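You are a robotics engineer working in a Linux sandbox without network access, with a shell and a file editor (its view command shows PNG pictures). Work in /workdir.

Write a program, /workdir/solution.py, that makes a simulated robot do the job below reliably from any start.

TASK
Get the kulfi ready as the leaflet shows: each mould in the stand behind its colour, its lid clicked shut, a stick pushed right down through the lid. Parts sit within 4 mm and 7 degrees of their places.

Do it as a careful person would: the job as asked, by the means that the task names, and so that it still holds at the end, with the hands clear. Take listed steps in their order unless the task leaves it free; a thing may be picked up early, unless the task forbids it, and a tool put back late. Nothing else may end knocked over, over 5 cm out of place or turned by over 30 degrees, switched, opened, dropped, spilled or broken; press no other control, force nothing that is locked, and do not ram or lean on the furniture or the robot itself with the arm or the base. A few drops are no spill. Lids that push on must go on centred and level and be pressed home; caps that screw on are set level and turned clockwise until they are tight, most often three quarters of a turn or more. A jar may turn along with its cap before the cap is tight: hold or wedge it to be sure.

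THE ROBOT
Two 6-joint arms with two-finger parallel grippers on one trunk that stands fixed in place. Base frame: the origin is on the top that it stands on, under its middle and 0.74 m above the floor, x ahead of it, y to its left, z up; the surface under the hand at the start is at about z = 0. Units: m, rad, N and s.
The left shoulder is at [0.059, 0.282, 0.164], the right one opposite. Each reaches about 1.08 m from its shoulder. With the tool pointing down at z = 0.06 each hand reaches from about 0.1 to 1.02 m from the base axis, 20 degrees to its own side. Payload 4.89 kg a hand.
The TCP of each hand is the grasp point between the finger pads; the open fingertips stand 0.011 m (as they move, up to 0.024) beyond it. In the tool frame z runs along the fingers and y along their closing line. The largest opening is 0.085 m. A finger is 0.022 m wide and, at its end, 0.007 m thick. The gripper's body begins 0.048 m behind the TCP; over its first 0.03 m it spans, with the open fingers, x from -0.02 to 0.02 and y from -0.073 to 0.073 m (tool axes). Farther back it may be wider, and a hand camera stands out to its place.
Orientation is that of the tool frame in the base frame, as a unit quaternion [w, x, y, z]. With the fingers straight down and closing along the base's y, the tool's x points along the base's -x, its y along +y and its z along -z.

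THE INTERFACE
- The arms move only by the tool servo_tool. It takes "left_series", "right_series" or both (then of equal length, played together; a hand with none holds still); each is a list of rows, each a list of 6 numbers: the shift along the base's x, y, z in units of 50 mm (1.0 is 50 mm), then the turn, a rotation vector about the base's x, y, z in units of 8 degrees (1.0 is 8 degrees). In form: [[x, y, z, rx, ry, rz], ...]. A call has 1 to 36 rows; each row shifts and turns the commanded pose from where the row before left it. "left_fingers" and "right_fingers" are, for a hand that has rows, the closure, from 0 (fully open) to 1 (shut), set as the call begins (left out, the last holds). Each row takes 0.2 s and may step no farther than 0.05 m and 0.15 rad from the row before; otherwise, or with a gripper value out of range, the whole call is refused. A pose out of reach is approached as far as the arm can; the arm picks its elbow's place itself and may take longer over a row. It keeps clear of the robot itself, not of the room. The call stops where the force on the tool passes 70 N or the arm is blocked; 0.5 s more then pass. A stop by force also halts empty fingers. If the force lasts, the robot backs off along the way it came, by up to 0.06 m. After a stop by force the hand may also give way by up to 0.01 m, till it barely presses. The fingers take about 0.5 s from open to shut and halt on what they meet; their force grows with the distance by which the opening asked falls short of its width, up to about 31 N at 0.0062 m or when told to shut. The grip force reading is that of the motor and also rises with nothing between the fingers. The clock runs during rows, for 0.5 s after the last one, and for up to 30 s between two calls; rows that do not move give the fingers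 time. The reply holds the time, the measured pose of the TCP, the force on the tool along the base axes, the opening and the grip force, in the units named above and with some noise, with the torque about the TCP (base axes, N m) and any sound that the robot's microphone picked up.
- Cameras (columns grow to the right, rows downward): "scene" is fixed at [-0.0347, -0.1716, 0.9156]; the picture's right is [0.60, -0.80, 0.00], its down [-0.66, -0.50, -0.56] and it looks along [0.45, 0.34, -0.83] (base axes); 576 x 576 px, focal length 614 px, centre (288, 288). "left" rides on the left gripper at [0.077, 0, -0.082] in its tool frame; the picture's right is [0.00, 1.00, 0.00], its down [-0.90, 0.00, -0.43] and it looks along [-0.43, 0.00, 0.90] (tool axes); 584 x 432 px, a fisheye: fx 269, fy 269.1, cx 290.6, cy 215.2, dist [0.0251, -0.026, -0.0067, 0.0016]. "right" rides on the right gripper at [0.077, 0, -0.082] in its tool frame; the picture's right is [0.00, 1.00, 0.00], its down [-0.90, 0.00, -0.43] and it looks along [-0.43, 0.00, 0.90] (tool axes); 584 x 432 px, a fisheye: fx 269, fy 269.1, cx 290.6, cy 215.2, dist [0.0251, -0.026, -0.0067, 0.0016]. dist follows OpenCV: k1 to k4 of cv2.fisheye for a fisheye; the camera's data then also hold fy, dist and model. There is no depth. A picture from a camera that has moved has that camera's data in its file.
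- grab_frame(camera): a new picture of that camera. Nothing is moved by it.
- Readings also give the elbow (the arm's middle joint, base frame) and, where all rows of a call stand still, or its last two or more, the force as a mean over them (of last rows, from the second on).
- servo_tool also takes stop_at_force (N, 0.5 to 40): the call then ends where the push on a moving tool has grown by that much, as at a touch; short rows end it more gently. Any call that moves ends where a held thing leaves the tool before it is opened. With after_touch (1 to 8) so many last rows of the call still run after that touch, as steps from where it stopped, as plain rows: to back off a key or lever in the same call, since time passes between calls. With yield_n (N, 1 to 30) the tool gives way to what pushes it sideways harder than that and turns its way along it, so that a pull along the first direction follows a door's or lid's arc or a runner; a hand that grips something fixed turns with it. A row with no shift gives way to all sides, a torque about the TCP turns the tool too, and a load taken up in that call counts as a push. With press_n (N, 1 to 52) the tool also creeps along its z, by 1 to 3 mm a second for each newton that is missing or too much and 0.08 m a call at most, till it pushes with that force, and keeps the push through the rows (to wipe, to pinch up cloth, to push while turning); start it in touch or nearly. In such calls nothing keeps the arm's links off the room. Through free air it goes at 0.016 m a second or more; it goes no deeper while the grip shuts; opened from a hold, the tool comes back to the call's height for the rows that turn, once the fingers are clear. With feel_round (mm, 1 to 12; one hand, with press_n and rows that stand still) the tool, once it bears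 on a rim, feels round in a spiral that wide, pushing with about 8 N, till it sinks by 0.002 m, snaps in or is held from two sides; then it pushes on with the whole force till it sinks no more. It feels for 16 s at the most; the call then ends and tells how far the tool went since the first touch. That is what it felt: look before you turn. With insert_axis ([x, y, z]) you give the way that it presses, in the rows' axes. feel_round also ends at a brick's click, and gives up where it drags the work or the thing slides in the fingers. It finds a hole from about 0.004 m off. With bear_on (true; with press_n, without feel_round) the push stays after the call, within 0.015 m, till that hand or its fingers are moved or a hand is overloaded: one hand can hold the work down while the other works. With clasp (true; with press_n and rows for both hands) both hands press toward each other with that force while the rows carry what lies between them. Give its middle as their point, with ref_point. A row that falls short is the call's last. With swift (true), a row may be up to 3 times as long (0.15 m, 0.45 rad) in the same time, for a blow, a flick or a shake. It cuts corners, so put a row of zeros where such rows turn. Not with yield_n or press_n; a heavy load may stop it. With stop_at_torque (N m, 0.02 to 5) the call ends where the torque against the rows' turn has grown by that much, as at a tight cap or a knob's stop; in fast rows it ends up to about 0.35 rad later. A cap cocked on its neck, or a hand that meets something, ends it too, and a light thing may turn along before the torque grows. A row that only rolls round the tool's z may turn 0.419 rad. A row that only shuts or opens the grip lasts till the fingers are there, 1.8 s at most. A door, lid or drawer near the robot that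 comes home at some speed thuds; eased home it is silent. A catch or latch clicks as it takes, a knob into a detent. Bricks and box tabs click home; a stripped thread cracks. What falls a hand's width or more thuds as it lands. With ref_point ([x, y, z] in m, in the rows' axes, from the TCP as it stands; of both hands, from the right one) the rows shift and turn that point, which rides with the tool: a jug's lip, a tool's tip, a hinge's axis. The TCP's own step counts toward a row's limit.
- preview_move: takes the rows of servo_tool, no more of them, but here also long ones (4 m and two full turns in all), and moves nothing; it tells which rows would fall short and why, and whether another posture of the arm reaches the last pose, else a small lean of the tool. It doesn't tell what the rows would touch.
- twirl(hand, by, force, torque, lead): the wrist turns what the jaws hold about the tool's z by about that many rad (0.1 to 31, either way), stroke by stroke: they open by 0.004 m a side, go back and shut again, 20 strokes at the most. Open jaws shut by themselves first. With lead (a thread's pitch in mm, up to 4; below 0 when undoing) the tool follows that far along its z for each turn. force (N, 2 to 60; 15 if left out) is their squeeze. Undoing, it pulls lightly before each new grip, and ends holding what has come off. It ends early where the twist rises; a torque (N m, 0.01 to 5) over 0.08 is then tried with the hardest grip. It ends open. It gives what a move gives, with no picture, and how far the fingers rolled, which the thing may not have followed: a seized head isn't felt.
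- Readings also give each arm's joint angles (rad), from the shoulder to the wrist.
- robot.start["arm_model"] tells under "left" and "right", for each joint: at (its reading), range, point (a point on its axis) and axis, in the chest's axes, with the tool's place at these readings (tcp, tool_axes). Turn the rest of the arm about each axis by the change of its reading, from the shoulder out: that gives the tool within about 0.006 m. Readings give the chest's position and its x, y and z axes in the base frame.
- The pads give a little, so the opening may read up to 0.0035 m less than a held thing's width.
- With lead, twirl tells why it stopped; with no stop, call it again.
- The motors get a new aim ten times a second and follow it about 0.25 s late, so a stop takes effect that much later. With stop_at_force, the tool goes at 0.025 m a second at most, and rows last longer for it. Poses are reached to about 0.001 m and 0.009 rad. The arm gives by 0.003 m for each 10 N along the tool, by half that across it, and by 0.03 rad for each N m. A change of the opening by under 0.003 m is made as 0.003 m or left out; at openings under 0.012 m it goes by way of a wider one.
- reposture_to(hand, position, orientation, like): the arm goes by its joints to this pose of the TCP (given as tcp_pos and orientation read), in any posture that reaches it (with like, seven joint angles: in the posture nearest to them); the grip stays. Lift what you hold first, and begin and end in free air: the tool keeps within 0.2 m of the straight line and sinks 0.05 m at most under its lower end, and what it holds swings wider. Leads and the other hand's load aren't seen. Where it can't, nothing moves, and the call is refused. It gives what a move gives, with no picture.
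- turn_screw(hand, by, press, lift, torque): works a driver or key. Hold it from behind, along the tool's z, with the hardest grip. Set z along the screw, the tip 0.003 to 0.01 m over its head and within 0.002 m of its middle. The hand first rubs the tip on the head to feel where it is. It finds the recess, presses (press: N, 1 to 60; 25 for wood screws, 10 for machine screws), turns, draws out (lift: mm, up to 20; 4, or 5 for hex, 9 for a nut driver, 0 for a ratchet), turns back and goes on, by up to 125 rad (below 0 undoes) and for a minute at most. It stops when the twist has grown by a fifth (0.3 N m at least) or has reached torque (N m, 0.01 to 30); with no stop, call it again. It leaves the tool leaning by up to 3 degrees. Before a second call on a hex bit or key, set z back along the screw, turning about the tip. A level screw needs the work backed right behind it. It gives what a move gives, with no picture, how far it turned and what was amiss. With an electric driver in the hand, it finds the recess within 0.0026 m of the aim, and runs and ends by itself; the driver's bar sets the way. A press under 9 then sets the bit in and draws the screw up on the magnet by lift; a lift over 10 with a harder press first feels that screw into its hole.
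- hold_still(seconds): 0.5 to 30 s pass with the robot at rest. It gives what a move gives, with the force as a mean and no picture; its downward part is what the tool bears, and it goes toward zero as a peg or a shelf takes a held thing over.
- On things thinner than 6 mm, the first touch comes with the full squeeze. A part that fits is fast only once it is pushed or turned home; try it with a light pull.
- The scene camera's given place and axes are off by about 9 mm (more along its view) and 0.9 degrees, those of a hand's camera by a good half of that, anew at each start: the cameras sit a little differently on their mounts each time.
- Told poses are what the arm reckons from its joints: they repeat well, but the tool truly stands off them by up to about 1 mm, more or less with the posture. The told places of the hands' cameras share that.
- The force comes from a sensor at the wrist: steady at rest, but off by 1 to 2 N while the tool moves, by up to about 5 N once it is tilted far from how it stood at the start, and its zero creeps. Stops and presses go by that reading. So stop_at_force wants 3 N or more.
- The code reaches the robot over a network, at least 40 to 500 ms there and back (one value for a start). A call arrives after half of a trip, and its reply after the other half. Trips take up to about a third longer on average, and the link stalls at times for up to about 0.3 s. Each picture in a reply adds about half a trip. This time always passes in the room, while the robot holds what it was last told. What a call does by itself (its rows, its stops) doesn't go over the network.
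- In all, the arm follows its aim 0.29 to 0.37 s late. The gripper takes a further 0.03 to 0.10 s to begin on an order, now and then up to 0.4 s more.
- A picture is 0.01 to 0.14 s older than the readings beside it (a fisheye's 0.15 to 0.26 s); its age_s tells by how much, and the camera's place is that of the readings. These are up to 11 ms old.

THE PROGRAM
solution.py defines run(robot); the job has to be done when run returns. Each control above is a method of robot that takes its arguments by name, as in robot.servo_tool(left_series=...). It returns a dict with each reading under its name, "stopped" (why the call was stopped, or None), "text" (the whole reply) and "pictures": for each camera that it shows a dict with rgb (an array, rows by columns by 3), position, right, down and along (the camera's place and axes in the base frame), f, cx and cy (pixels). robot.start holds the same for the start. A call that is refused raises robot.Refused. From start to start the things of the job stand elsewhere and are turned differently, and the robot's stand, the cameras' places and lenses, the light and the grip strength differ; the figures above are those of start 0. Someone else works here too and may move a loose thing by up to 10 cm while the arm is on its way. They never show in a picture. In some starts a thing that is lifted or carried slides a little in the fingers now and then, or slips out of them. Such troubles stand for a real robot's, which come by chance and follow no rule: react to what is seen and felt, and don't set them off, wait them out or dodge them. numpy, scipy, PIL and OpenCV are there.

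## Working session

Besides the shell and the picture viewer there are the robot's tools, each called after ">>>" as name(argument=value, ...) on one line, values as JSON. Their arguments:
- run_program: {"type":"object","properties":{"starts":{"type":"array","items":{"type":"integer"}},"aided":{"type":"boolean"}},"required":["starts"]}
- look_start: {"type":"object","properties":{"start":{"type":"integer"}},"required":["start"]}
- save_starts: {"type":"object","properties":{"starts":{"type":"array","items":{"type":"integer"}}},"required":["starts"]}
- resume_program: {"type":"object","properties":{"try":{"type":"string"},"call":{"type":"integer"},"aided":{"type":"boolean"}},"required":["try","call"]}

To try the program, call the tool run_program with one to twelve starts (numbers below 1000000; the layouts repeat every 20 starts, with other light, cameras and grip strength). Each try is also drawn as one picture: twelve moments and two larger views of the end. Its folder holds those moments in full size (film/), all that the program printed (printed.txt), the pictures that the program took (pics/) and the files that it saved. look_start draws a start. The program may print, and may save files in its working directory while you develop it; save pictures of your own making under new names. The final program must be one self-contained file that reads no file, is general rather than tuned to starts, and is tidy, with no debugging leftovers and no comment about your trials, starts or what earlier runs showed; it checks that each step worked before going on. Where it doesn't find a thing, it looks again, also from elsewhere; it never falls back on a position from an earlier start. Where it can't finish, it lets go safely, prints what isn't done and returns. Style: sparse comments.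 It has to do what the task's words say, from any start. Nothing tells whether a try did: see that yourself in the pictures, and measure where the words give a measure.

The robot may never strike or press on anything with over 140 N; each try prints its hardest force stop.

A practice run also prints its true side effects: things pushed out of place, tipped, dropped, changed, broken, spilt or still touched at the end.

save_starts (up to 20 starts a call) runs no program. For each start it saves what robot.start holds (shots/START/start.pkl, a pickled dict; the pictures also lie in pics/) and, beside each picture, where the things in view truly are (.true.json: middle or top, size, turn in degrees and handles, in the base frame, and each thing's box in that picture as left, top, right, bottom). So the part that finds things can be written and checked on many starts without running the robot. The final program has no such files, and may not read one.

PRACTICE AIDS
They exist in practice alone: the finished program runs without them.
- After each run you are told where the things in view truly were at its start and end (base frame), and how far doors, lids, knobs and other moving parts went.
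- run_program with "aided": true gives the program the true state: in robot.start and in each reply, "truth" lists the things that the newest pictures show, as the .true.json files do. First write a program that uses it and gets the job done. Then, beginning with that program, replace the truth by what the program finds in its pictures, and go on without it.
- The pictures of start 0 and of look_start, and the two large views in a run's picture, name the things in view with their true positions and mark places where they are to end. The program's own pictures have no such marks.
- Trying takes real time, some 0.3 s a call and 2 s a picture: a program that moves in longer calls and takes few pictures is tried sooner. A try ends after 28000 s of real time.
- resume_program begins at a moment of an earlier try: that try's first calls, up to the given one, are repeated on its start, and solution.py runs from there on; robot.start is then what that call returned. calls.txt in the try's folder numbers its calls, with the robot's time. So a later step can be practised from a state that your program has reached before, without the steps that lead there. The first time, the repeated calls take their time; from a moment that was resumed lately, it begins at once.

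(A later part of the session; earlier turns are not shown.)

```bash
cd /workdir && ls -la . src dev runs | head -120 && cat build.sh && wc -l src/*.py
```

```text
.:
total 92
drwxr-xr-x  8 agent agent  4096 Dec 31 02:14 .
drwxr-xr-x 22 root  root   4096 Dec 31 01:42 ..
-rwxr-xr-x  1 agent agent   214 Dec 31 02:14 build.sh
drwxr-xr-x  2 agent agent  4096 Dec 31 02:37 dev
drwxr-xr-x  2 agent agent  4096 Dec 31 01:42 pics
drwxr-xr-x 20 agent agent  4096 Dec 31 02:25 runs
drwxr-xr-x 22 agent agent  4096 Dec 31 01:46 shots
-rw-r--r--  1 agent agent 57059 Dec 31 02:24 solution.py
drwxr-xr-x  2 agent agent  4096 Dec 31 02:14 src
drwxr-xr-x  3 agent agent  4096 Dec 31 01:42 start0

dev:
total 6660
drwxr-xr-x 2 agent agent    4096 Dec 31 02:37 .
drwxr-xr-x 8 agent agent    4096 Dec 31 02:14 ..
-rw-r--r-- 1 agent agent 2691058 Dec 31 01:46 a.png
-rw-r--r-- 1 agent agent    1603 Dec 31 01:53 base.py
-rw-r--r-- 1 agent agent    1405 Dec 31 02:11 cal005.pkl
-rw-r--r-- 1 agent agent    1635 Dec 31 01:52 cam.py
-rwxr-xr-x 1 agent agent     451 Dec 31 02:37 lg.sh
-rw-r--r-- 1 agent agent    1494 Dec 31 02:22 lib.py
-rw-r--r-- 1 agent agent 1501462 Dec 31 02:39 m1.png
-rw-r--r-- 1 agent agent 2531204 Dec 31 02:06 m2.png
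-rw-r--r-- 1 agent agent     401 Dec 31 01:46 mont.py
-rw-r--r-- 1 agent agent     426 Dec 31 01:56 show.py
-rw-r--r-- 1 agent agent     338 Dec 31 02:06 showfull.py
-rw-r--r-- 1 agent agent     246 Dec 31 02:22 sv.py
-rw-r--r-- 1 agent agent    1096 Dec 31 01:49 t1.py
-rw-r--r-- 1 agent agent    1493 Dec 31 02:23 t10.py
-rw-r--r-- 1 agent agent     821 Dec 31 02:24 t11.py
-rw-r--r-- 1 agent agent     636 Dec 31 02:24 t12.py
-rw-r--r-- 1 agent agent    2300 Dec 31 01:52 t2.py
-rw-r--r-- 1 agent agent     717 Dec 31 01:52 t3.py
-rw-r--r-- 1 agent agent    1288 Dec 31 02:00 t4.py
-rw-r--r-- 1 agent agent     867 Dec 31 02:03 t5.py
-rw-r--r-- 1 agent agent    1596 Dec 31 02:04 t6.py
-rw-r--r-- 1 agent agent    1623 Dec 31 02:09 t7.py
-rw-r--r-- 1 agent agent     591 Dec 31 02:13 t8.py
-rw-r--r-- 1 agent agent     669 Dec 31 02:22 t9.py

runs:
total 80
drwxr-xr-x 20 agent agent 4096 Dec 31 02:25 .
drwxr-xr-x  8 agent agent 4096 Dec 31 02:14 ..
drwxr-xr-x  4 agent agent 4096 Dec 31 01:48 002_start0
drwxr-xr-x  4 agent agent 4096 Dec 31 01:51 003_start0
drwxr-xr-x  4 agent agent 4096 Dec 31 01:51 003_start13
drwxr-xr-x  4 agent agent 4096 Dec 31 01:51 003_start3
drwxr-xr-x  4 agent agent 4096 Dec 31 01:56 004_start0
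drwxr-xr-x  4 agent agent 4096 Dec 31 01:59 005_start1
drwxr-xr-x  4 agent agent 4096 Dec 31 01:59 005_start14
drwxr-xr-x  4 agent agent 4096 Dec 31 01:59 005_start15
drwxr-xr-x  4 agent agent 4096 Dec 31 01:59 005_start18
drwxr-xr-x  4 agent agent 4096 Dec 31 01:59 005_start4
drwxr-xr-x  4 agent agent 4096 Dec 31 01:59 005_start6
drwxr-xr-x  4 agent agent 4096 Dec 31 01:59 005_start7
drwxr-xr-x  4 agent agent 4096 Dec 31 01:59 005_start8
drwxr-xr-x  4 agent agent 4096 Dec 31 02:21 006_start0
drwxr-xr-x  4 agent agent 4096 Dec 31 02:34 007_start0
drwxr-xr-x  4 agent agent 4096 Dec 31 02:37 007_start2
drwxr-xr-x  4 agent agent 4096 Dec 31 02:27 007_start3
drwxr-xr-x  4 agent agent 4096 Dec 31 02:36 007_start5

src:
total 76
drwxr-xr-x 2 agent agent  4096 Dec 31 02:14 .
drwxr-xr-x 8 agent agent  4096 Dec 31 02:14 ..
-rw-r--r-- 1 agent agent  7374 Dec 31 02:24 10_model.py
-rw-r--r-- 1 agent agent 20960 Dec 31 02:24 20_vision.py
-rw-r--r-- 1 agent agent  4517 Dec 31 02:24 30_arm.py
-rw-r--r-- 1 agent agent  4091 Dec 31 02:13 40_room.py
-rw-r--r-- 1 agent agent 14444 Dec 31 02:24 50_job.py
-rw-r--r-- 1 agent agent  5673 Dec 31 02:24 90_dev.py
#!/bin/sh
cd /workdir
if [ "$1" = final ]; then cat src/[1-8]*.py > solution.py; else cat src/[1-9]*.py > solution.py; fi
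python3 -c "import ast;ast.parse(open('/workdir/solution.py').read())" && wc -l solution.py
  198 src/10_model.py
  419 src/20_vision.py
  101 src/30_arm.py
   84 src/40_room.py
  311 src/50_job.py
   94 src/90_dev.py
 1207 total
```

```bash
cd /workdir && cat src/10_model.py src/20_vision.py
```

```text
"""Kulfi job: moulds into the stand, lids clicked shut, sticks pushed down. The left arm works by its hand camera."""
from collections import namedtuple
from itertools import permutations, product

import cv2
import numpy as np
from scipy import ndimage
from scipy.optimize import least_squares
from scipy.spatial.transform import Rotation

Shape = namedtuple("Shape", "top_radius foot_radius length lip")
MOULD = Shape(0.021, 0.015, 0.074, 0.0015)
ABOVE_PLATE = Shape(0.021, 0.018, 0.038, 0.0015)
LID = Shape(0.0238, 0.0238, 0.0126, 0.0003)
STICK = Shape(0.0025, 0.0025, 0.110, 0.0)
COLOURS = ("green", "orange", "pink")
SHAPES = {"green": MOULD, "orange": MOULD, "pink": MOULD, "lid": LID, "stick": STICK}

GRIP_DEPTH, FLOOR_MARGIN = {"lid": 0.0, "stick": 0.012}, {"lid": 0.0012, "stick": 0.0005}

BOARD_Z, PLATE_Z, HOLDER_Z = 0.009, 0.044, 0.034
SEATED_RIM_Z, SHUT_LID_Z, SUNK_STICK_Z = 0.082, 0.085, 0.138
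LID_Z, LID_HOLE_DEPTH, END_RADIUS = 0.022, 0.0015, 0.002
PLATE_HALF = np.array([0.118, 0.080])
COLUMNS, ROWS, HOLE_RADIUS = (-0.075, 0.0, 0.075), (0.045, -0.027), 0.019
LABEL_ROW, LABEL_HALF = -0.065, np.array([0.034, 0.009])

SLOTS = list(product(COLOURS, range(len(ROWS))))
LEAFLET_SLOPE, LEAFLET_TOP = 0.56, 0.29

UP = np.array([0.0, 0.0, 1.0])
DOWN = np.diag([-1.0, 1.0, -1.0])
OPEN, STIFFNESS = 0.085, 2900
ARM_BASE, WRIST_OFFSET, WRIST_LENGTH = np.array([0.06, 0.42, 0.0]), 0.137, 0.242
CAMERA = np.array([0.077, 0.0, -0.082])
WORK_AREA = np.array([[0.04, -0.42], [0.62, 0.72]])


def unit(v):
    return v / (np.linalg.norm(v, axis=-1, keepdims=True) + 1e-12)


def turn(rotvec):
    return Rotation.from_rotvec(rotvec).as_matrix()


def swing(a, b):
    """The rotation vector of the shortest turn from direction a to direction b."""
    normal = np.cross(a, b)
    return unit(normal) * np.arctan2(np.linalg.norm(normal), a @ b)


def heading(angle):
    return np.stack([np.cos(angle), np.sin(angle), np.zeros_like(angle)], -1)


def at_height(point, z):
    return np.array([point[0], point[1], z])


def apart(a, b):
    return float(np.hypot(a[0] - b[0], a[1] - b[1]))


def ramp(value, low, high):
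    return np.clip((value - low) / (high - low), 0, 1)


def grid(low, high, step, z):
    x, y = np.meshgrid(np.arange(low[0], high[0], step), np.arange(low[1], high[1], step), indexing="ij")
    return np.stack([x, y, np.full_like(x, z)], -1)


class Setback(Exception):
    """A step didn't go as planned."""


class Pose(namedtuple("Pose", "position rotation")):
    def moved(self, shift):
        return Pose(self.position + shift, self.rotation)

    def at_height(self, z):
        return Pose(at_height(self.position, z), self.rotation)

    def coordinates(self):
        """Position, lean and twist; the twist is counted so that the wrist's last joint never wraps round."""
        lean = swing(-UP, self.rotation[:, 2])
        upright = turn(-lean) @ self.rotation @ DOWN
        x, y, _ = self.position - WRIST_LENGTH * self.rotation[:, 2] - ARM_BASE
        plane = np.arctan2(y, x) + np.arcsin(min(WRIST_OFFSET / np.hypot(x, y), 1))
        twist = (np.arctan2(upright[1, 0], upright[0, 0]) - plane + np.pi) % (2 * np.pi) - np.pi + plane
        return np.r_[self.position, lean, twist]

    @staticmethod
    def of(coordinates):
        return Pose(coordinates[:3], turn(coordinates[3:6]) @ turn(UP * coordinates[6]) @ DOWN)


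def pointing_down(position, yaw=0.0):
    return Pose(np.array(position, float), turn(UP * np.radians(yaw)) @ DOWN)


class Part:
    """A mould, lid or stick: the middle of its top and its axis from foot to top."""

    def __init__(self, kind, top, axis=UP, score=0.0, shape=None):
        self.kind, self.shape, self.score = kind, shape or SHAPES[kind], score
        self.top, self.axis = np.array(top, float), unit(np.array(axis, float))

    @property
    def foot(self):
        return self.top - self.axis * self.shape.length

    @property
    def middle(self):
        return self.top - self.axis * self.shape.length / 2

    @property
    def tilt(self):
        return float(np.degrees(np.arccos(np.clip(self.axis[2], -1, 1))))

    @property
    def floor(self):
        return float(self.surface(24)[:, 2].min())

    def carried(self, pose):
        return Part(self.kind, pose.position + pose.rotation @ self.top, pose.rotation @ self.axis, self.score)

    def relative(self, pose):
        return Part(self.kind, (self.top - pose.position) @ pose.rotation, self.axis @ pose.rotation, self.score)

    def distance(self, points):
        offset = points - self.foot
        along = offset @ self.axis
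        across = np.sqrt(np.maximum((offset ** 2).sum(-1) - along ** 2, 0))
        top, foot, length, _ = self.shape
        side = across - np.interp(along, [0, length], [foot, top])
        end = np.abs(along - length / 2) - length / 2
        return np.hypot(np.maximum(side, 0), np.maximum(end, 0)) + np.minimum(np.maximum(side, end), 0)

    def surface(self, count=12):
        side = unit(np.cross(self.axis, [0.6, 0.7, 0.39]))
        angle = np.linspace(0, 2 * np.pi, count, endpoint=False)[:, None]
        ring = np.cos(angle) * side + np.sin(angle) * np.cross(self.axis, side)
        top, foot, length, _ = self.shape
        levels = np.linspace(0, 1, int(length / 0.02) + 2)
        return np.concatenate([self.foot + self.axis * length * s + ring * (foot + (top - foot) * s) for s in levels])


class Box:
    def __init__(self, x, y, yaw, half, height):
        self.pose, self.half, self.height = np.array([x, y, yaw]), np.array(half), height

    @property
    def middle(self):
        return at_height(self.pose, self.height)

    def distance(self, points):
        local = (points - at_height(self.pose, 0.0)) @ turn(UP * self.pose[2])
        excess = np.abs(local) - [*self.half, self.height]
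        return np.linalg.norm(np.maximum(excess, 0), axis=-1) + np.minimum(excess.max(-1), 0)


class Stand(Box):
    """The stand, with the colours of its labels along its own x."""

    def __init__(self, pose, colours, score=0.0):
        super().__init__(*pose, PLATE_HALF, PLATE_Z)
        self.colours, self.score = tuple(colours), score

    def place(self, slot, z):
        colour, row = slot
        local = np.array([[COLUMNS[self.colours.index(colour)], ROWS[row]]])
        return at_height(on_plate(self.pose[None], local)[0, 0], z)


def on_plate(poses, local):
    c, s = np.cos(poses[:, 2:]), np.sin(poses[:, 2:])
    x = poses[:, :1] + c * local[:, 0] - s * local[:, 1]
    y = poses[:, 1:2] + s * local[:, 0] + c * local[:, 1]
    return np.stack([x, y, np.full_like(x, PLATE_Z)], -1)


def fingertip(gap):
    """How far the fingertips stand beyond the TCP; the fingers swing on 57 mm links."""
    return np.sqrt(0.0572 ** 2 - (gap / 2 - 0.0055) ** 2) - 0.0329


def finger_blocks(gap):
    """Corner pairs of blocks in the tool frame that cover one finger and half of the palm."""
    inner, tip = gap / 2, fingertip(gap)
    return np.array([
        [[-0.011, inner, tip - 0.038], [0.011, inner + 0.0075, tip]],
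        [[-0.009, inner, tip - 0.040], [0.009, inner + 0.014, tip - 0.012]],
        [[-0.018, inner - 0.002, tip - 0.056], [0.018, inner + 0.028, tip - 0.036]],
        [[-0.020, inner / 2, -0.060], [0.020, max(inner + 0.031, 0.048), tip - 0.054]],
        [[-0.020, 0.0, -0.095], [0.020, max(inner + 0.031, 0.066), -0.050]],
    ])


# ---------------------------------------------------------------- pictures

class View:
    """A picture of the hand camera, white-balanced, with the camera's pose corrected by the mount's error."""

    def __init__(self, picture, mount, gain, pose, gap):
        self.picture, self.pose, self.gap = picture, pose, gap
        self.told = Rotation.from_matrix(np.array([picture[k] for k in ("right", "down", "along")]).T).as_matrix()
        self.focal = np.array([picture["f"], picture["fy"]])
        self.centre = np.array([picture["cx"], picture["cy"]])
        self.aim(mount)
        self.develop(gain)

    def aim(self, mount):
        self.eye = self.picture["position"] + self.told @ mount[:3]
        self.axes = self.told @ turn(mount[3:])

    def develop(self, gain):
        raw = self.picture["rgb"].astype(np.float32) * np.float32(gain / 255)
        self.rgb = cv2.GaussianBlur(raw, (0, 0), 0.7)
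        self.tints = {}
        self.free = np.zeros(raw.shape[:2], np.float32)
        cv2.circle(self.free, tuple(int(c) for c in self.centre), int(1.04 * self.focal[0]), 1.0, -1)
        for (low, high), side in product(finger_blocks(self.gap), (1, -1)):
            corners = np.array(list(product(*zip(low - 0.001, high + 0.001)))) * [1, side, 1]
            self.cover(self.pose.position + corners @ self.pose.rotation.T)
        body = np.array(list(product((-0.03, 0.04), (-0.04, 0.04), (-0.1, -0.075))))
        self.cover(self.pose.position + body @ self.pose.rotation.T)

    def cover(self, points):
        cv2.fillConvexPoly(self.free, cv2.convexHull(self.project(points).round().astype(np.int32)), 0.0)

    def without(self, parts):
        """This view with the pixels of the given parts left out."""
        view = object.__new__(View)
        view.__dict__.update(self.__dict__, free=self.free.copy())
        for part in parts:
            view.cover(part.surface(24))
        view.free = cv2.erode(view.free, np.ones((3, 3)))
        return view

    def project(self, points):
        local = (points - self.eye) @ self.axes
        radius = np.hypot(local[..., 0], local[..., 1]) + 1e-9
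        angle = np.minimum(np.arctan2(radius, local[..., 2]), 1.4)
        bent = angle * np.polyval([*self.picture["dist"][::-1], 1.0], angle * angle)
        return local[..., :2] * (bent / radius)[..., None] * self.focal + self.centre

    @staticmethod
    def pixels(image, uv):
        flat = np.ascontiguousarray(uv, np.float32).reshape(-1, 2)
        padded = np.pad(flat, ((0, -len(flat) % 1024), (0, 0))).reshape(-1, 1024, 2)
        values = cv2.remap(image, padded, None, cv2.INTER_LINEAR)
        return values.reshape(-1, *image.shape[2:])[:len(flat)].reshape(uv.shape[:-1] + image.shape[2:])

    def sample(self, image, points):
        return self.pixels(image, self.project(points))

    def tint(self, kind):
        """How much each pixel looks like that kind of part, from 0 to 1."""
        if kind not in self.tints:
            hue, saturation, value = cv2.split(cv2.cvtColor(cv2.GaussianBlur(self.rgb, (0, 0), 0.7), cv2.COLOR_RGB2HSV))
            if kind == "lid":
                tint = ramp(saturation, 0.3, 0.08) * ramp(value, 0.12, 0.3)
            else:
                middle, full, none, pale, rich = TINTS[kind]
                tint = ramp(np.abs((hue - middle + 180) % 360 - 180), none, full)
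                tint *= ramp(saturation, pale, rich) * ramp(value, 0.02, 0.06)
            self.tints[kind] = tint.astype(np.float32)
        return self.tints[kind]

    def step(self, uv, normals, reach):
        """The strength of the colour step across an outline, from 0 to 1."""
        a, b = self.pixels(self.rgb, uv + reach * normals), self.pixels(self.rgb, uv - reach * normals)
        change = np.linalg.norm(a - b, axis=-1) / (0.15 + np.linalg.norm(a + b, axis=-1) / 2)
        return change / (change + 0.12 * np.sqrt(reach))


# hue's middle, its full and its outer half-width, the saturations at which it starts and fully counts
TINTS = {"green": (100, 28, 48, 0.08, 0.2), "orange": (30, 9, 17, 0.38, 0.7), "pink": (332, 15, 24, 0.1, 0.22),
         "stick": (35, 8, 16, 0.2, 0.4)}


def white_balance(rgb):
    """The gain that makes the palest things in a picture grey."""
    pixels = rgb.reshape(-1, 3).astype(float)
    pixels = pixels[(pixels.max(1) < 250) & (pixels.min(1) > 20)]
    white = pixels[pixels[:, 2] >= np.percentile(pixels[:, 2], 95)].mean(0)
    return white.mean() / white


def maximise(score, start, spread, rounds=10, count=160):
    """Cross-entropy search for the best parameters near the start; score rates a batch of them."""
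    random = np.random.default_rng(0)
    mean, covariance = np.array(start, float), np.diag(np.square(spread))
    for _ in range(rounds):
        trials = mean + random.standard_normal((count, len(mean))) @ np.linalg.cholesky(covariance).T
        trials[0] = mean
        best = trials[np.argsort(-score(trials))[:count // 8]]
        weights = np.linspace(2, 0.1, len(best))
        weights /= weights.sum()
        covariance = 0.2 * covariance + 0.8 * (best - mean).T * weights @ (best - mean)
        mean = weights @ best
    return mean


def weighted(values, weights):
    return (values * weights).sum(-1) / (weights.sum(-1) + 1e-9)


def outline(view, shape, tops, axes, count=32):
    """Pixels, outward normals and weights of the silhouette and of the inner edges, for a batch of poses."""
    top_radius, foot_radius, length, lip = shape
    sight = view.eye - tops
    above = (sight * axes).sum(-1, keepdims=True)
    across = sight - above * axes
    near = unit(across + 1e-7)
    side = np.cross(axes, near)
    cone = (top_radius + (top_radius - foot_radius) / length * above) / np.linalg.norm(across + 1e-7, axis=-1)[:, None]
    limit = np.arccos(np.clip(cone, -1, 1))
    angle = (np.arange(count) + 0.5) * 2 * np.pi / count - np.pi
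    ring = np.cos(angle)[:, None] * near[:, None] + np.sin(angle)[:, None] * side[:, None]
    wall = np.abs(angle) < limit
    feet = tops - length * axes
    pieces = []
    for centres, radius, inset, faces in ((tops, top_radius, lip, above > 0), (feet, foot_radius, 0, above < -length)):
        uv = view.project(centres[:, None] + (radius - inset * (wall & faces))[..., None] * ring)
        pieces.append((uv, (np.roll(uv, -1, 1) - np.roll(uv, 1, 1)) / 2, wall ^ faces, wall & faces))
    share = np.linspace(0.1, 0.9, 3 + int(count * length / 0.4))[:, None]
    for sign in (1, -1):
        out = np.cos(limit) * near + sign * np.sin(limit) * side
        uv = view.project((tops + top_radius * out)[:, None] * share + (feet + foot_radius * out)[:, None] * (1 - share))
        shown = np.broadcast_to(np.abs(cone) < 1, uv.shape[:2])
        pieces.append((uv, np.gradient(uv, axis=1), shown, np.zeros_like(shown)))
    uv, tangents, outer, inner = (np.concatenate(p, 1) for p in zip(*pieces))
    lengths = np.linalg.norm(tangents, axis=-1) + 1e-9
    normals = tangents[..., ::-1] * [1, -1] / lengths[..., None]
    normals *= np.sign(((uv - view.project((tops + feet) / 2)[:, None]) * normals).sum(-1, keepdims=True))
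    return uv, normals, lengths * outer, lengths * inner


def rate(view, kind, shape, tops, axes, reach, colour=0.5, count=32):
    """How well each pose fits the picture, by its colour's border and by its edges."""
    uv, normals, outer, inner = outline(view, shape, tops, np.broadcast_to(axes, tops.shape), count)
    free = view.pixels(view.free, uv)
    score = 0.0
    if colour > 0:
        tint = view.tint(kind)
        border = view.pixels(tint, uv - (reach + 0.5) * normals) - view.pixels(tint, uv + (reach + 0.5) * normals)
        score = colour * weighted(border, outer * free)
    if colour < 1:
        score = score + (1 - colour) * weighted(view.step(uv, normals, reach), (outer + inner) * free)
    return score * ramp(weighted(free, outer), 0.15, 0.4)


def fit(views, part, moves, tilts=(), colour=0.3):
    """Refits a part; moves and tilts are the shifts and the turns about its top that it may have made."""
    moves, tilts = np.reshape(moves, (-1, 3)), np.reshape(tilts, (-1, 3))

    def poses(x):
        return part.top + x[:, :len(moves)] @ moves, Rotation.from_rotvec(x[:, len(moves):] @ tilts).apply(part.axis)

    def scores(x, reach, share):
        return np.array([rate(v, part.kind, part.shape, *poses(x), reach, share, 40) for v in views])

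    size = len(moves) + len(tilts)
    x = maximise(lambda x: scores(x, 2.5, colour).mean(0) - 0.002 * (x ** 2).sum(1),
                 np.zeros(size), np.ones(size), 2 + size)
    x = maximise(lambda x: scores(x, 1.0, colour / 2).mean(0), x, np.full(size, 0.2), 3 + size)[None]
    tops, axes = poses(x)
    return Part(part.kind, tops[0], axes[0], float(scores(x, 2.0, colour).min()), part.shape)


def level(size):
    return np.eye(3)[:2] * size


def strongest(parts, spacing, most):
    kept = []
    for part in sorted(parts, key=lambda p: -p.score):
        if len(kept) < most and all(apart(part.middle, other.middle) > spacing for other in kept):
            kept.append(part)
    return kept


# ---------------------------------------------------------------- the stand

def find_stand(view, colours=None):
    """The stand by its three labels in a row and by the grey plate behind them."""
    step = 0.003
    points = grid(*WORK_AREA, step, PLATE_Z)
    uv = view.project(points)
    free = view.pixels(view.free, uv)
    maps = {kind: cv2.blur(view.pixels(view.tint(kind), uv) * free, (3, 3)) for kind in (*COLOURS, "lid")}
    plate = [(x, y) for x in (-0.112, -0.0375, 0.0375, 0.112) for y in (-0.045, -0.02, 0.009, 0.04, 0.07)]
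    plate += [(x, -0.05) for x in COLUMNS]

    def mean_at(image, local, yaw):
        shifts = on_plate(np.array([[0, 0, yaw]]), np.array(local))[0, :, :2] / step
        return np.mean([np.roll(image, (-round(i), -round(j)), (0, 1)) for i, j in shifts], 0)

    best = Stand(np.zeros(3), COLOURS, -1.0)
    for yaw in np.radians(np.arange(0, 360, 4)):
        grey = mean_at(maps["lid"], plate, yaw)
        labels = {}
        for order in [colours] if colours else permutations(COLOURS):
            for kind, x in zip(order, COLUMNS):
                if (kind, x) not in labels:
                    strip = [(x + d, LABEL_ROW) for d in (-0.027, -0.009, 0.009, 0.027)]
                    labels[kind, x] = mean_at(maps[kind], strip, yaw)
            total = np.cbrt(np.prod([labels[key] + 0.02 for key in zip(order, COLUMNS)], 0)) * grey
            i, j = np.unravel_index(total.argmax(), total.shape)
            if total[i, j] > best.score:
                best = Stand([*points[i, j, :2], yaw], order, float(total[i, j]))
    return best


def stand_edges(empty):
    """Points and outward normals, on the plate, of the labels' borders and of the empty holes."""
    points, normals = [], []
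    for x in COLUMNS:
        for sign in (1, -1):
            for share in np.linspace(-0.92, 0.92, 12):
                points.append([x + share * LABEL_HALF[0], LABEL_ROW + sign * LABEL_HALF[1]])
                normals.append([0, sign])
            for share in np.linspace(-0.8, 0.8, 6):
                points.append([x + sign * LABEL_HALF[0], LABEL_ROW + share * LABEL_HALF[1]])
                normals.append([sign, 0])
    for centre in empty:
        for normal in heading(np.linspace(0, 2 * np.pi, 24, endpoint=False))[:, :2]:
            points.append(centre + HOLE_RADIUS * normal)
            normals.append(normal)
    return np.array(points), np.array(normals)


def fit_stand(view, stand, filled=(), spread=0.004):
    """Refits the stand; its score tells how clearly its labels and empty holes show where they should."""
    empty = [(x, y) for (kind, x), (row, y) in product(zip(stand.colours, COLUMNS), enumerate(ROWS))
             if (kind, row) not in filled]
    points, normals = stand_edges(empty)
    labels = len(COLUMNS) * 36

    def score(poses, reach):
        uv = view.project(on_plate(poses, points))
        along = view.project(on_plate(poses, points + 0.001 * normals[:, ::-1] * [-1, 1])) - uv
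        across = unit(along)[..., ::-1] * [1, -1]
        free = view.pixels(view.free, uv)
        return weighted(view.step(uv, across, reach), free) * ramp(free.mean(1), 0.1, 0.25)

    scale = np.array([spread, spread, spread * 8])
    pose = maximise(lambda p: score(p, 3.0), stand.pose, scale, 5)
    pose = maximise(lambda p: score(p, 1.0), pose, scale / 5, 6)
    inside = view.project(on_plate(pose[None], (points - 0.002 * normals)[:labels]))[0].reshape(3, -1, 2)
    free = view.pixels(view.free, inside)
    painted = np.array([view.pixels(view.tint(kind), uv) for kind, uv in zip(stand.colours, inside)])
    paint = weighted(painted.ravel(), free.ravel()) if free.sum() > 12 else 0.6
    return Stand(pose, stand.colours, float(score(pose[None], 1.5)[0] * ramp(paint, 0.2, 0.6)))


# ---------------------------------------------------------------- lids, moulds and sticks

def ring_mean(image, inner, outer):
    radius = np.hypot(*np.mgrid[-int(outer):int(outer) + 1, -int(outer):int(outer) + 1])
    kernel = ((radius >= inner) & (radius <= outer)).astype(np.float32)
    return cv2.filter2D(image, -1, kernel / kernel.sum())


def peaks(score, size, least):
    i, j = np.nonzero((score == ndimage.maximum_filter(score, size)) & (score > least))
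    order = np.argsort(-score[i, j])
    return i[order], j[order]


def find_lids(view, z):
    """Lids with their tops at about that height: even white discs with a dark middle."""
    points = grid(*WORK_AREA, 0.001, z)
    uv = view.project(points)
    white = view.pixels(view.rgb, uv).min(-1)
    disc = ring_mean(white, 7, 19)
    rough = np.sqrt(np.maximum(ring_mean(white * white, 7, 19) - disc * disc, 0))
    score = (disc - ring_mean(white, 0, 2) - rough) / (disc + 0.1)
    score *= ring_mean(view.pixels(view.tint("lid") * view.free, uv), 7, 19) > 0.6
    lids = [fit([view], Part("lid", p), level(0.001), colour=0.0) for p in points[peaks(score, 25, 0.12)][:14]]
    return strongest([lid for lid in lids if lid.score > 0.6], 0.035, 12)


def lid_hole(view, top):
    """The middle of the dark hole of a level lid, at the height of its top; None where it doesn't show."""
    centre = top - UP * LID_HOLE_DEPTH
    for _ in range(4):
        points = grid(centre - 0.009, centre + 0.009, 0.00025, centre[2])
        uv = view.project(points)
        grey = view.pixels(view.rgb, uv).mean(-1)
        radius = np.linalg.norm(points - centre, axis=-1)
        white, dark = np.percentile(grey[radius > 0.0065], 30), grey[radius < 0.005].min()
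        if dark > 0.7 * white or view.pixels(view.free, uv).min() < 0.5:
            return None
        weights = np.maximum(0.55 * white + 0.45 * dark - grey, 0) * (radius < 0.006)
        centre = np.tensordot(weights, points, 2) / weights.sum()
    return centre + UP * LID_HOLE_DEPTH if apart(centre, top) < 0.005 else None


def calibrate(views, lids):
    """The error of the camera's mount and the lids' places, from their holes seen out of several poses."""
    tops, sightings = np.array([lid.top for lid in lids]), []
    for view in views:
        for lid in find_lids(view, tops[0, 2]):
            gaps = np.linalg.norm(tops - lid.top, axis=1)
            hole = lid_hole(view, lid.top)
            if gaps.min() < 0.03 and hole is not None:
                sightings.append((view, gaps.argmin(), view.project(hole - UP * LID_HOLE_DEPTH)))

    def residuals(x):
        for view in views:
            view.aim(x[:6])
        holes = np.c_[x[6:].reshape(-1, 2), tops[:, 2] - LID_HOLE_DEPTH]
        misses = [view.project(holes[k]) - uv for view, k, uv in sightings]
        return np.concatenate([*misses, x[:3] * 10, x[3:6] * 5, x[6:] - tops[:, :2].ravel()])

    x = np.r_[np.zeros(6), tops[:, :2].ravel()]
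    for loss, scale in (("soft_l1", 1.0), ("cauchy", 0.4)):
        x = least_squares(residuals, x, loss=loss, f_scale=scale, x_scale=0.001).x
    good = np.linalg.norm(residuals(x)[:2 * len(sightings)].reshape(-1, 2), axis=1) < 0.8
    support = [sum(ok for ok, s in zip(good, sightings) if s[0] is view) for view in views]
    return x[:6], support


def rim_middle(view, top):
    """The exact middle of a mould's rim, seen from straight above, by where its colour ends."""
    outward = heading(np.linspace(0, 2 * np.pi, 72, endpoint=False))
    steps = np.linspace(-0.002, 0.002, 41)
    for _ in range(2):
        uv = view.project(top + outward[:, None] * (MOULD.top_radius + steps[:, None]))
        falls = -np.gradient(np.ptp(view.pixels(view.rgb, uv), axis=-1), axis=1)
        edges = weighted(steps, np.maximum(falls - 0.5 * falls.max(1, keepdims=True), 0))
        shown = view.pixels(view.free, uv).min(1)
        shift = least_squares(lambda x: shown * (outward[:, :2] @ x[:2] + x[2] - 1000 * edges), np.zeros(3),
                              loss="cauchy", f_scale=0.25).x
        top = top + at_height(shift, 0.0) / 1000
    return top


def find_standing_moulds(view, z=BOARD_Z + MOULD.length):
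    points = grid(*WORK_AREA, 0.003, z)
    uv = view.project(points)
    moulds = []
    for kind in COLOURS:
        tops = points[ring_mean(view.pixels(view.tint(kind) * view.free, uv), 0, 6) > 0.45]
        if len(tops):
            scores = rate(view, kind, MOULD, tops, UP, 2.0, 0.7, 16)
            rough = strongest([Part(kind, t, score=s) for t, s in zip(tops, scores) if s > 0.3], 0.03, 5)
            moulds += [fit([view], part, level(0.002), colour=0.5) for part in rough]
    return strongest([m for m in moulds if m.score > 0.45], 0.03, 9)


def streak(view, points, axes):
    """How much a thin bamboo-coloured line along the axes shows at the points; and whether they show."""
    side = unit(np.cross(points - view.eye, axes)) * 0.005
    uv = view.project(points)
    shift = view.project(points + side) - uv
    middle, left, right = (view.pixels(view.rgb, uv + s * shift) for s in (0, 1, -1))
    ridge = np.sqrt(np.maximum(((middle - left) * (middle - right)).sum(-1), 0))
    ridge /= 0.1 + np.linalg.norm(middle, axis=-1)
    return ridge / (ridge + 0.12) * view.pixels(view.tint("stick"), uv), view.pixels(view.free, uv)


def rate_sticks(views, tops, axes, shown_length):
    """How well sticks with these tops fit the views, over that much of their length."""
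    drops = np.linspace(0.004, shown_length, 12)[:, None]
    axes = np.broadcast_to(axes, tops.shape)[..., None, :]
    scores = []
    for view in views:
        line, free = streak(view, tops[..., None, :] - drops * axes, axes)
        beyond = streak(view, tops[..., None, :] + np.array([[0.006], [0.012]]) * axes, axes)[0].mean(-1)
        scores.append((weighted(line, free) - 0.2 * beyond) * ramp(free.mean(-1), 0.2, 0.5))
    return (np.mean(scores, 0) + np.min(scores, 0)) / 2


def fit_stick(views, stick, moves, shown_length=0.075):
    moves = np.reshape(moves, (-1, 3))
    x = maximise(lambda x: rate_sticks(views, stick.top + x @ moves, stick.axis, shown_length),
                 np.zeros(len(moves)), np.ones(len(moves)), 6)
    top = stick.top + x @ moves
    return Part("stick", top, stick.axis, float(rate_sticks(views, top[None], stick.axis, shown_length)[0]))


def find_standing_sticks(views, near):
    points = grid(near - 0.2, near + 0.2, 0.002, BOARD_Z + STICK.length)
    score = rate_sticks(views, points, UP, 0.075)
    sticks = [fit_stick(views, Part("stick", p), level(0.001)) for p in points[peaks(score, 11, 0.2)][:10]]
    return strongest([s for s in sticks if s.score > 0.38], 0.02, 10)


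def stick_end(view, stick):
    """The direction from the camera to the middle of the rounded foot of a stick in the hand; None if unseen."""
    step = 0.00025
    drops = np.arange(0.055, 0.16, step)[:, None]
    side = unit(np.cross(stick.top - view.eye, stick.axis))
    slants = np.linspace(-0.06, 0.06, 25)[:, None, None]
    lines = stick.top - drops * stick.axis + side * slants * (drops - 0.012)
    yellow = view.rgb[..., 0] - view.rgb[..., 2]
    flanks = np.minimum(*(view.sample(yellow, lines + sign * 0.006 * side) for sign in (1, -1)))
    ridges = view.sample(yellow, lines) - np.maximum(flanks, 0)
    best = ridges[:, :160].mean(1).argmax()
    line, ridge = lines[best], ridges[best]
    bright = np.median(ridge[:120])
    if bright < 0.04:
        return None
    end = np.cumsum(ridge - 0.5 * bright).argmax()
    start = max(end - 60, 0)
    end = start + np.cumsum(ridge[start:end + 40] - 0.5 * np.median(ridge[start:end + 1])).argmax()
    offsets = np.linspace(-0.007, 0.007, 57)
    blue = view.sample(view.rgb[..., 2], line[max(end - 100, 0):max(end - 40, 1), None] + offsets[:, None] * side).mean(0)
    shade = np.clip(min(blue[0], blue[-1]) - blue, 0, 0.6 * (min(blue[0], blue[-1]) - blue.min()))
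    tip = line[end] + side * weighted(offsets, shade)
    sight = unit(tip - view.eye)
    return unit(tip + unit(stick.axis - sight * (stick.axis @ sight)) * END_RADIUS - view.eye)
```

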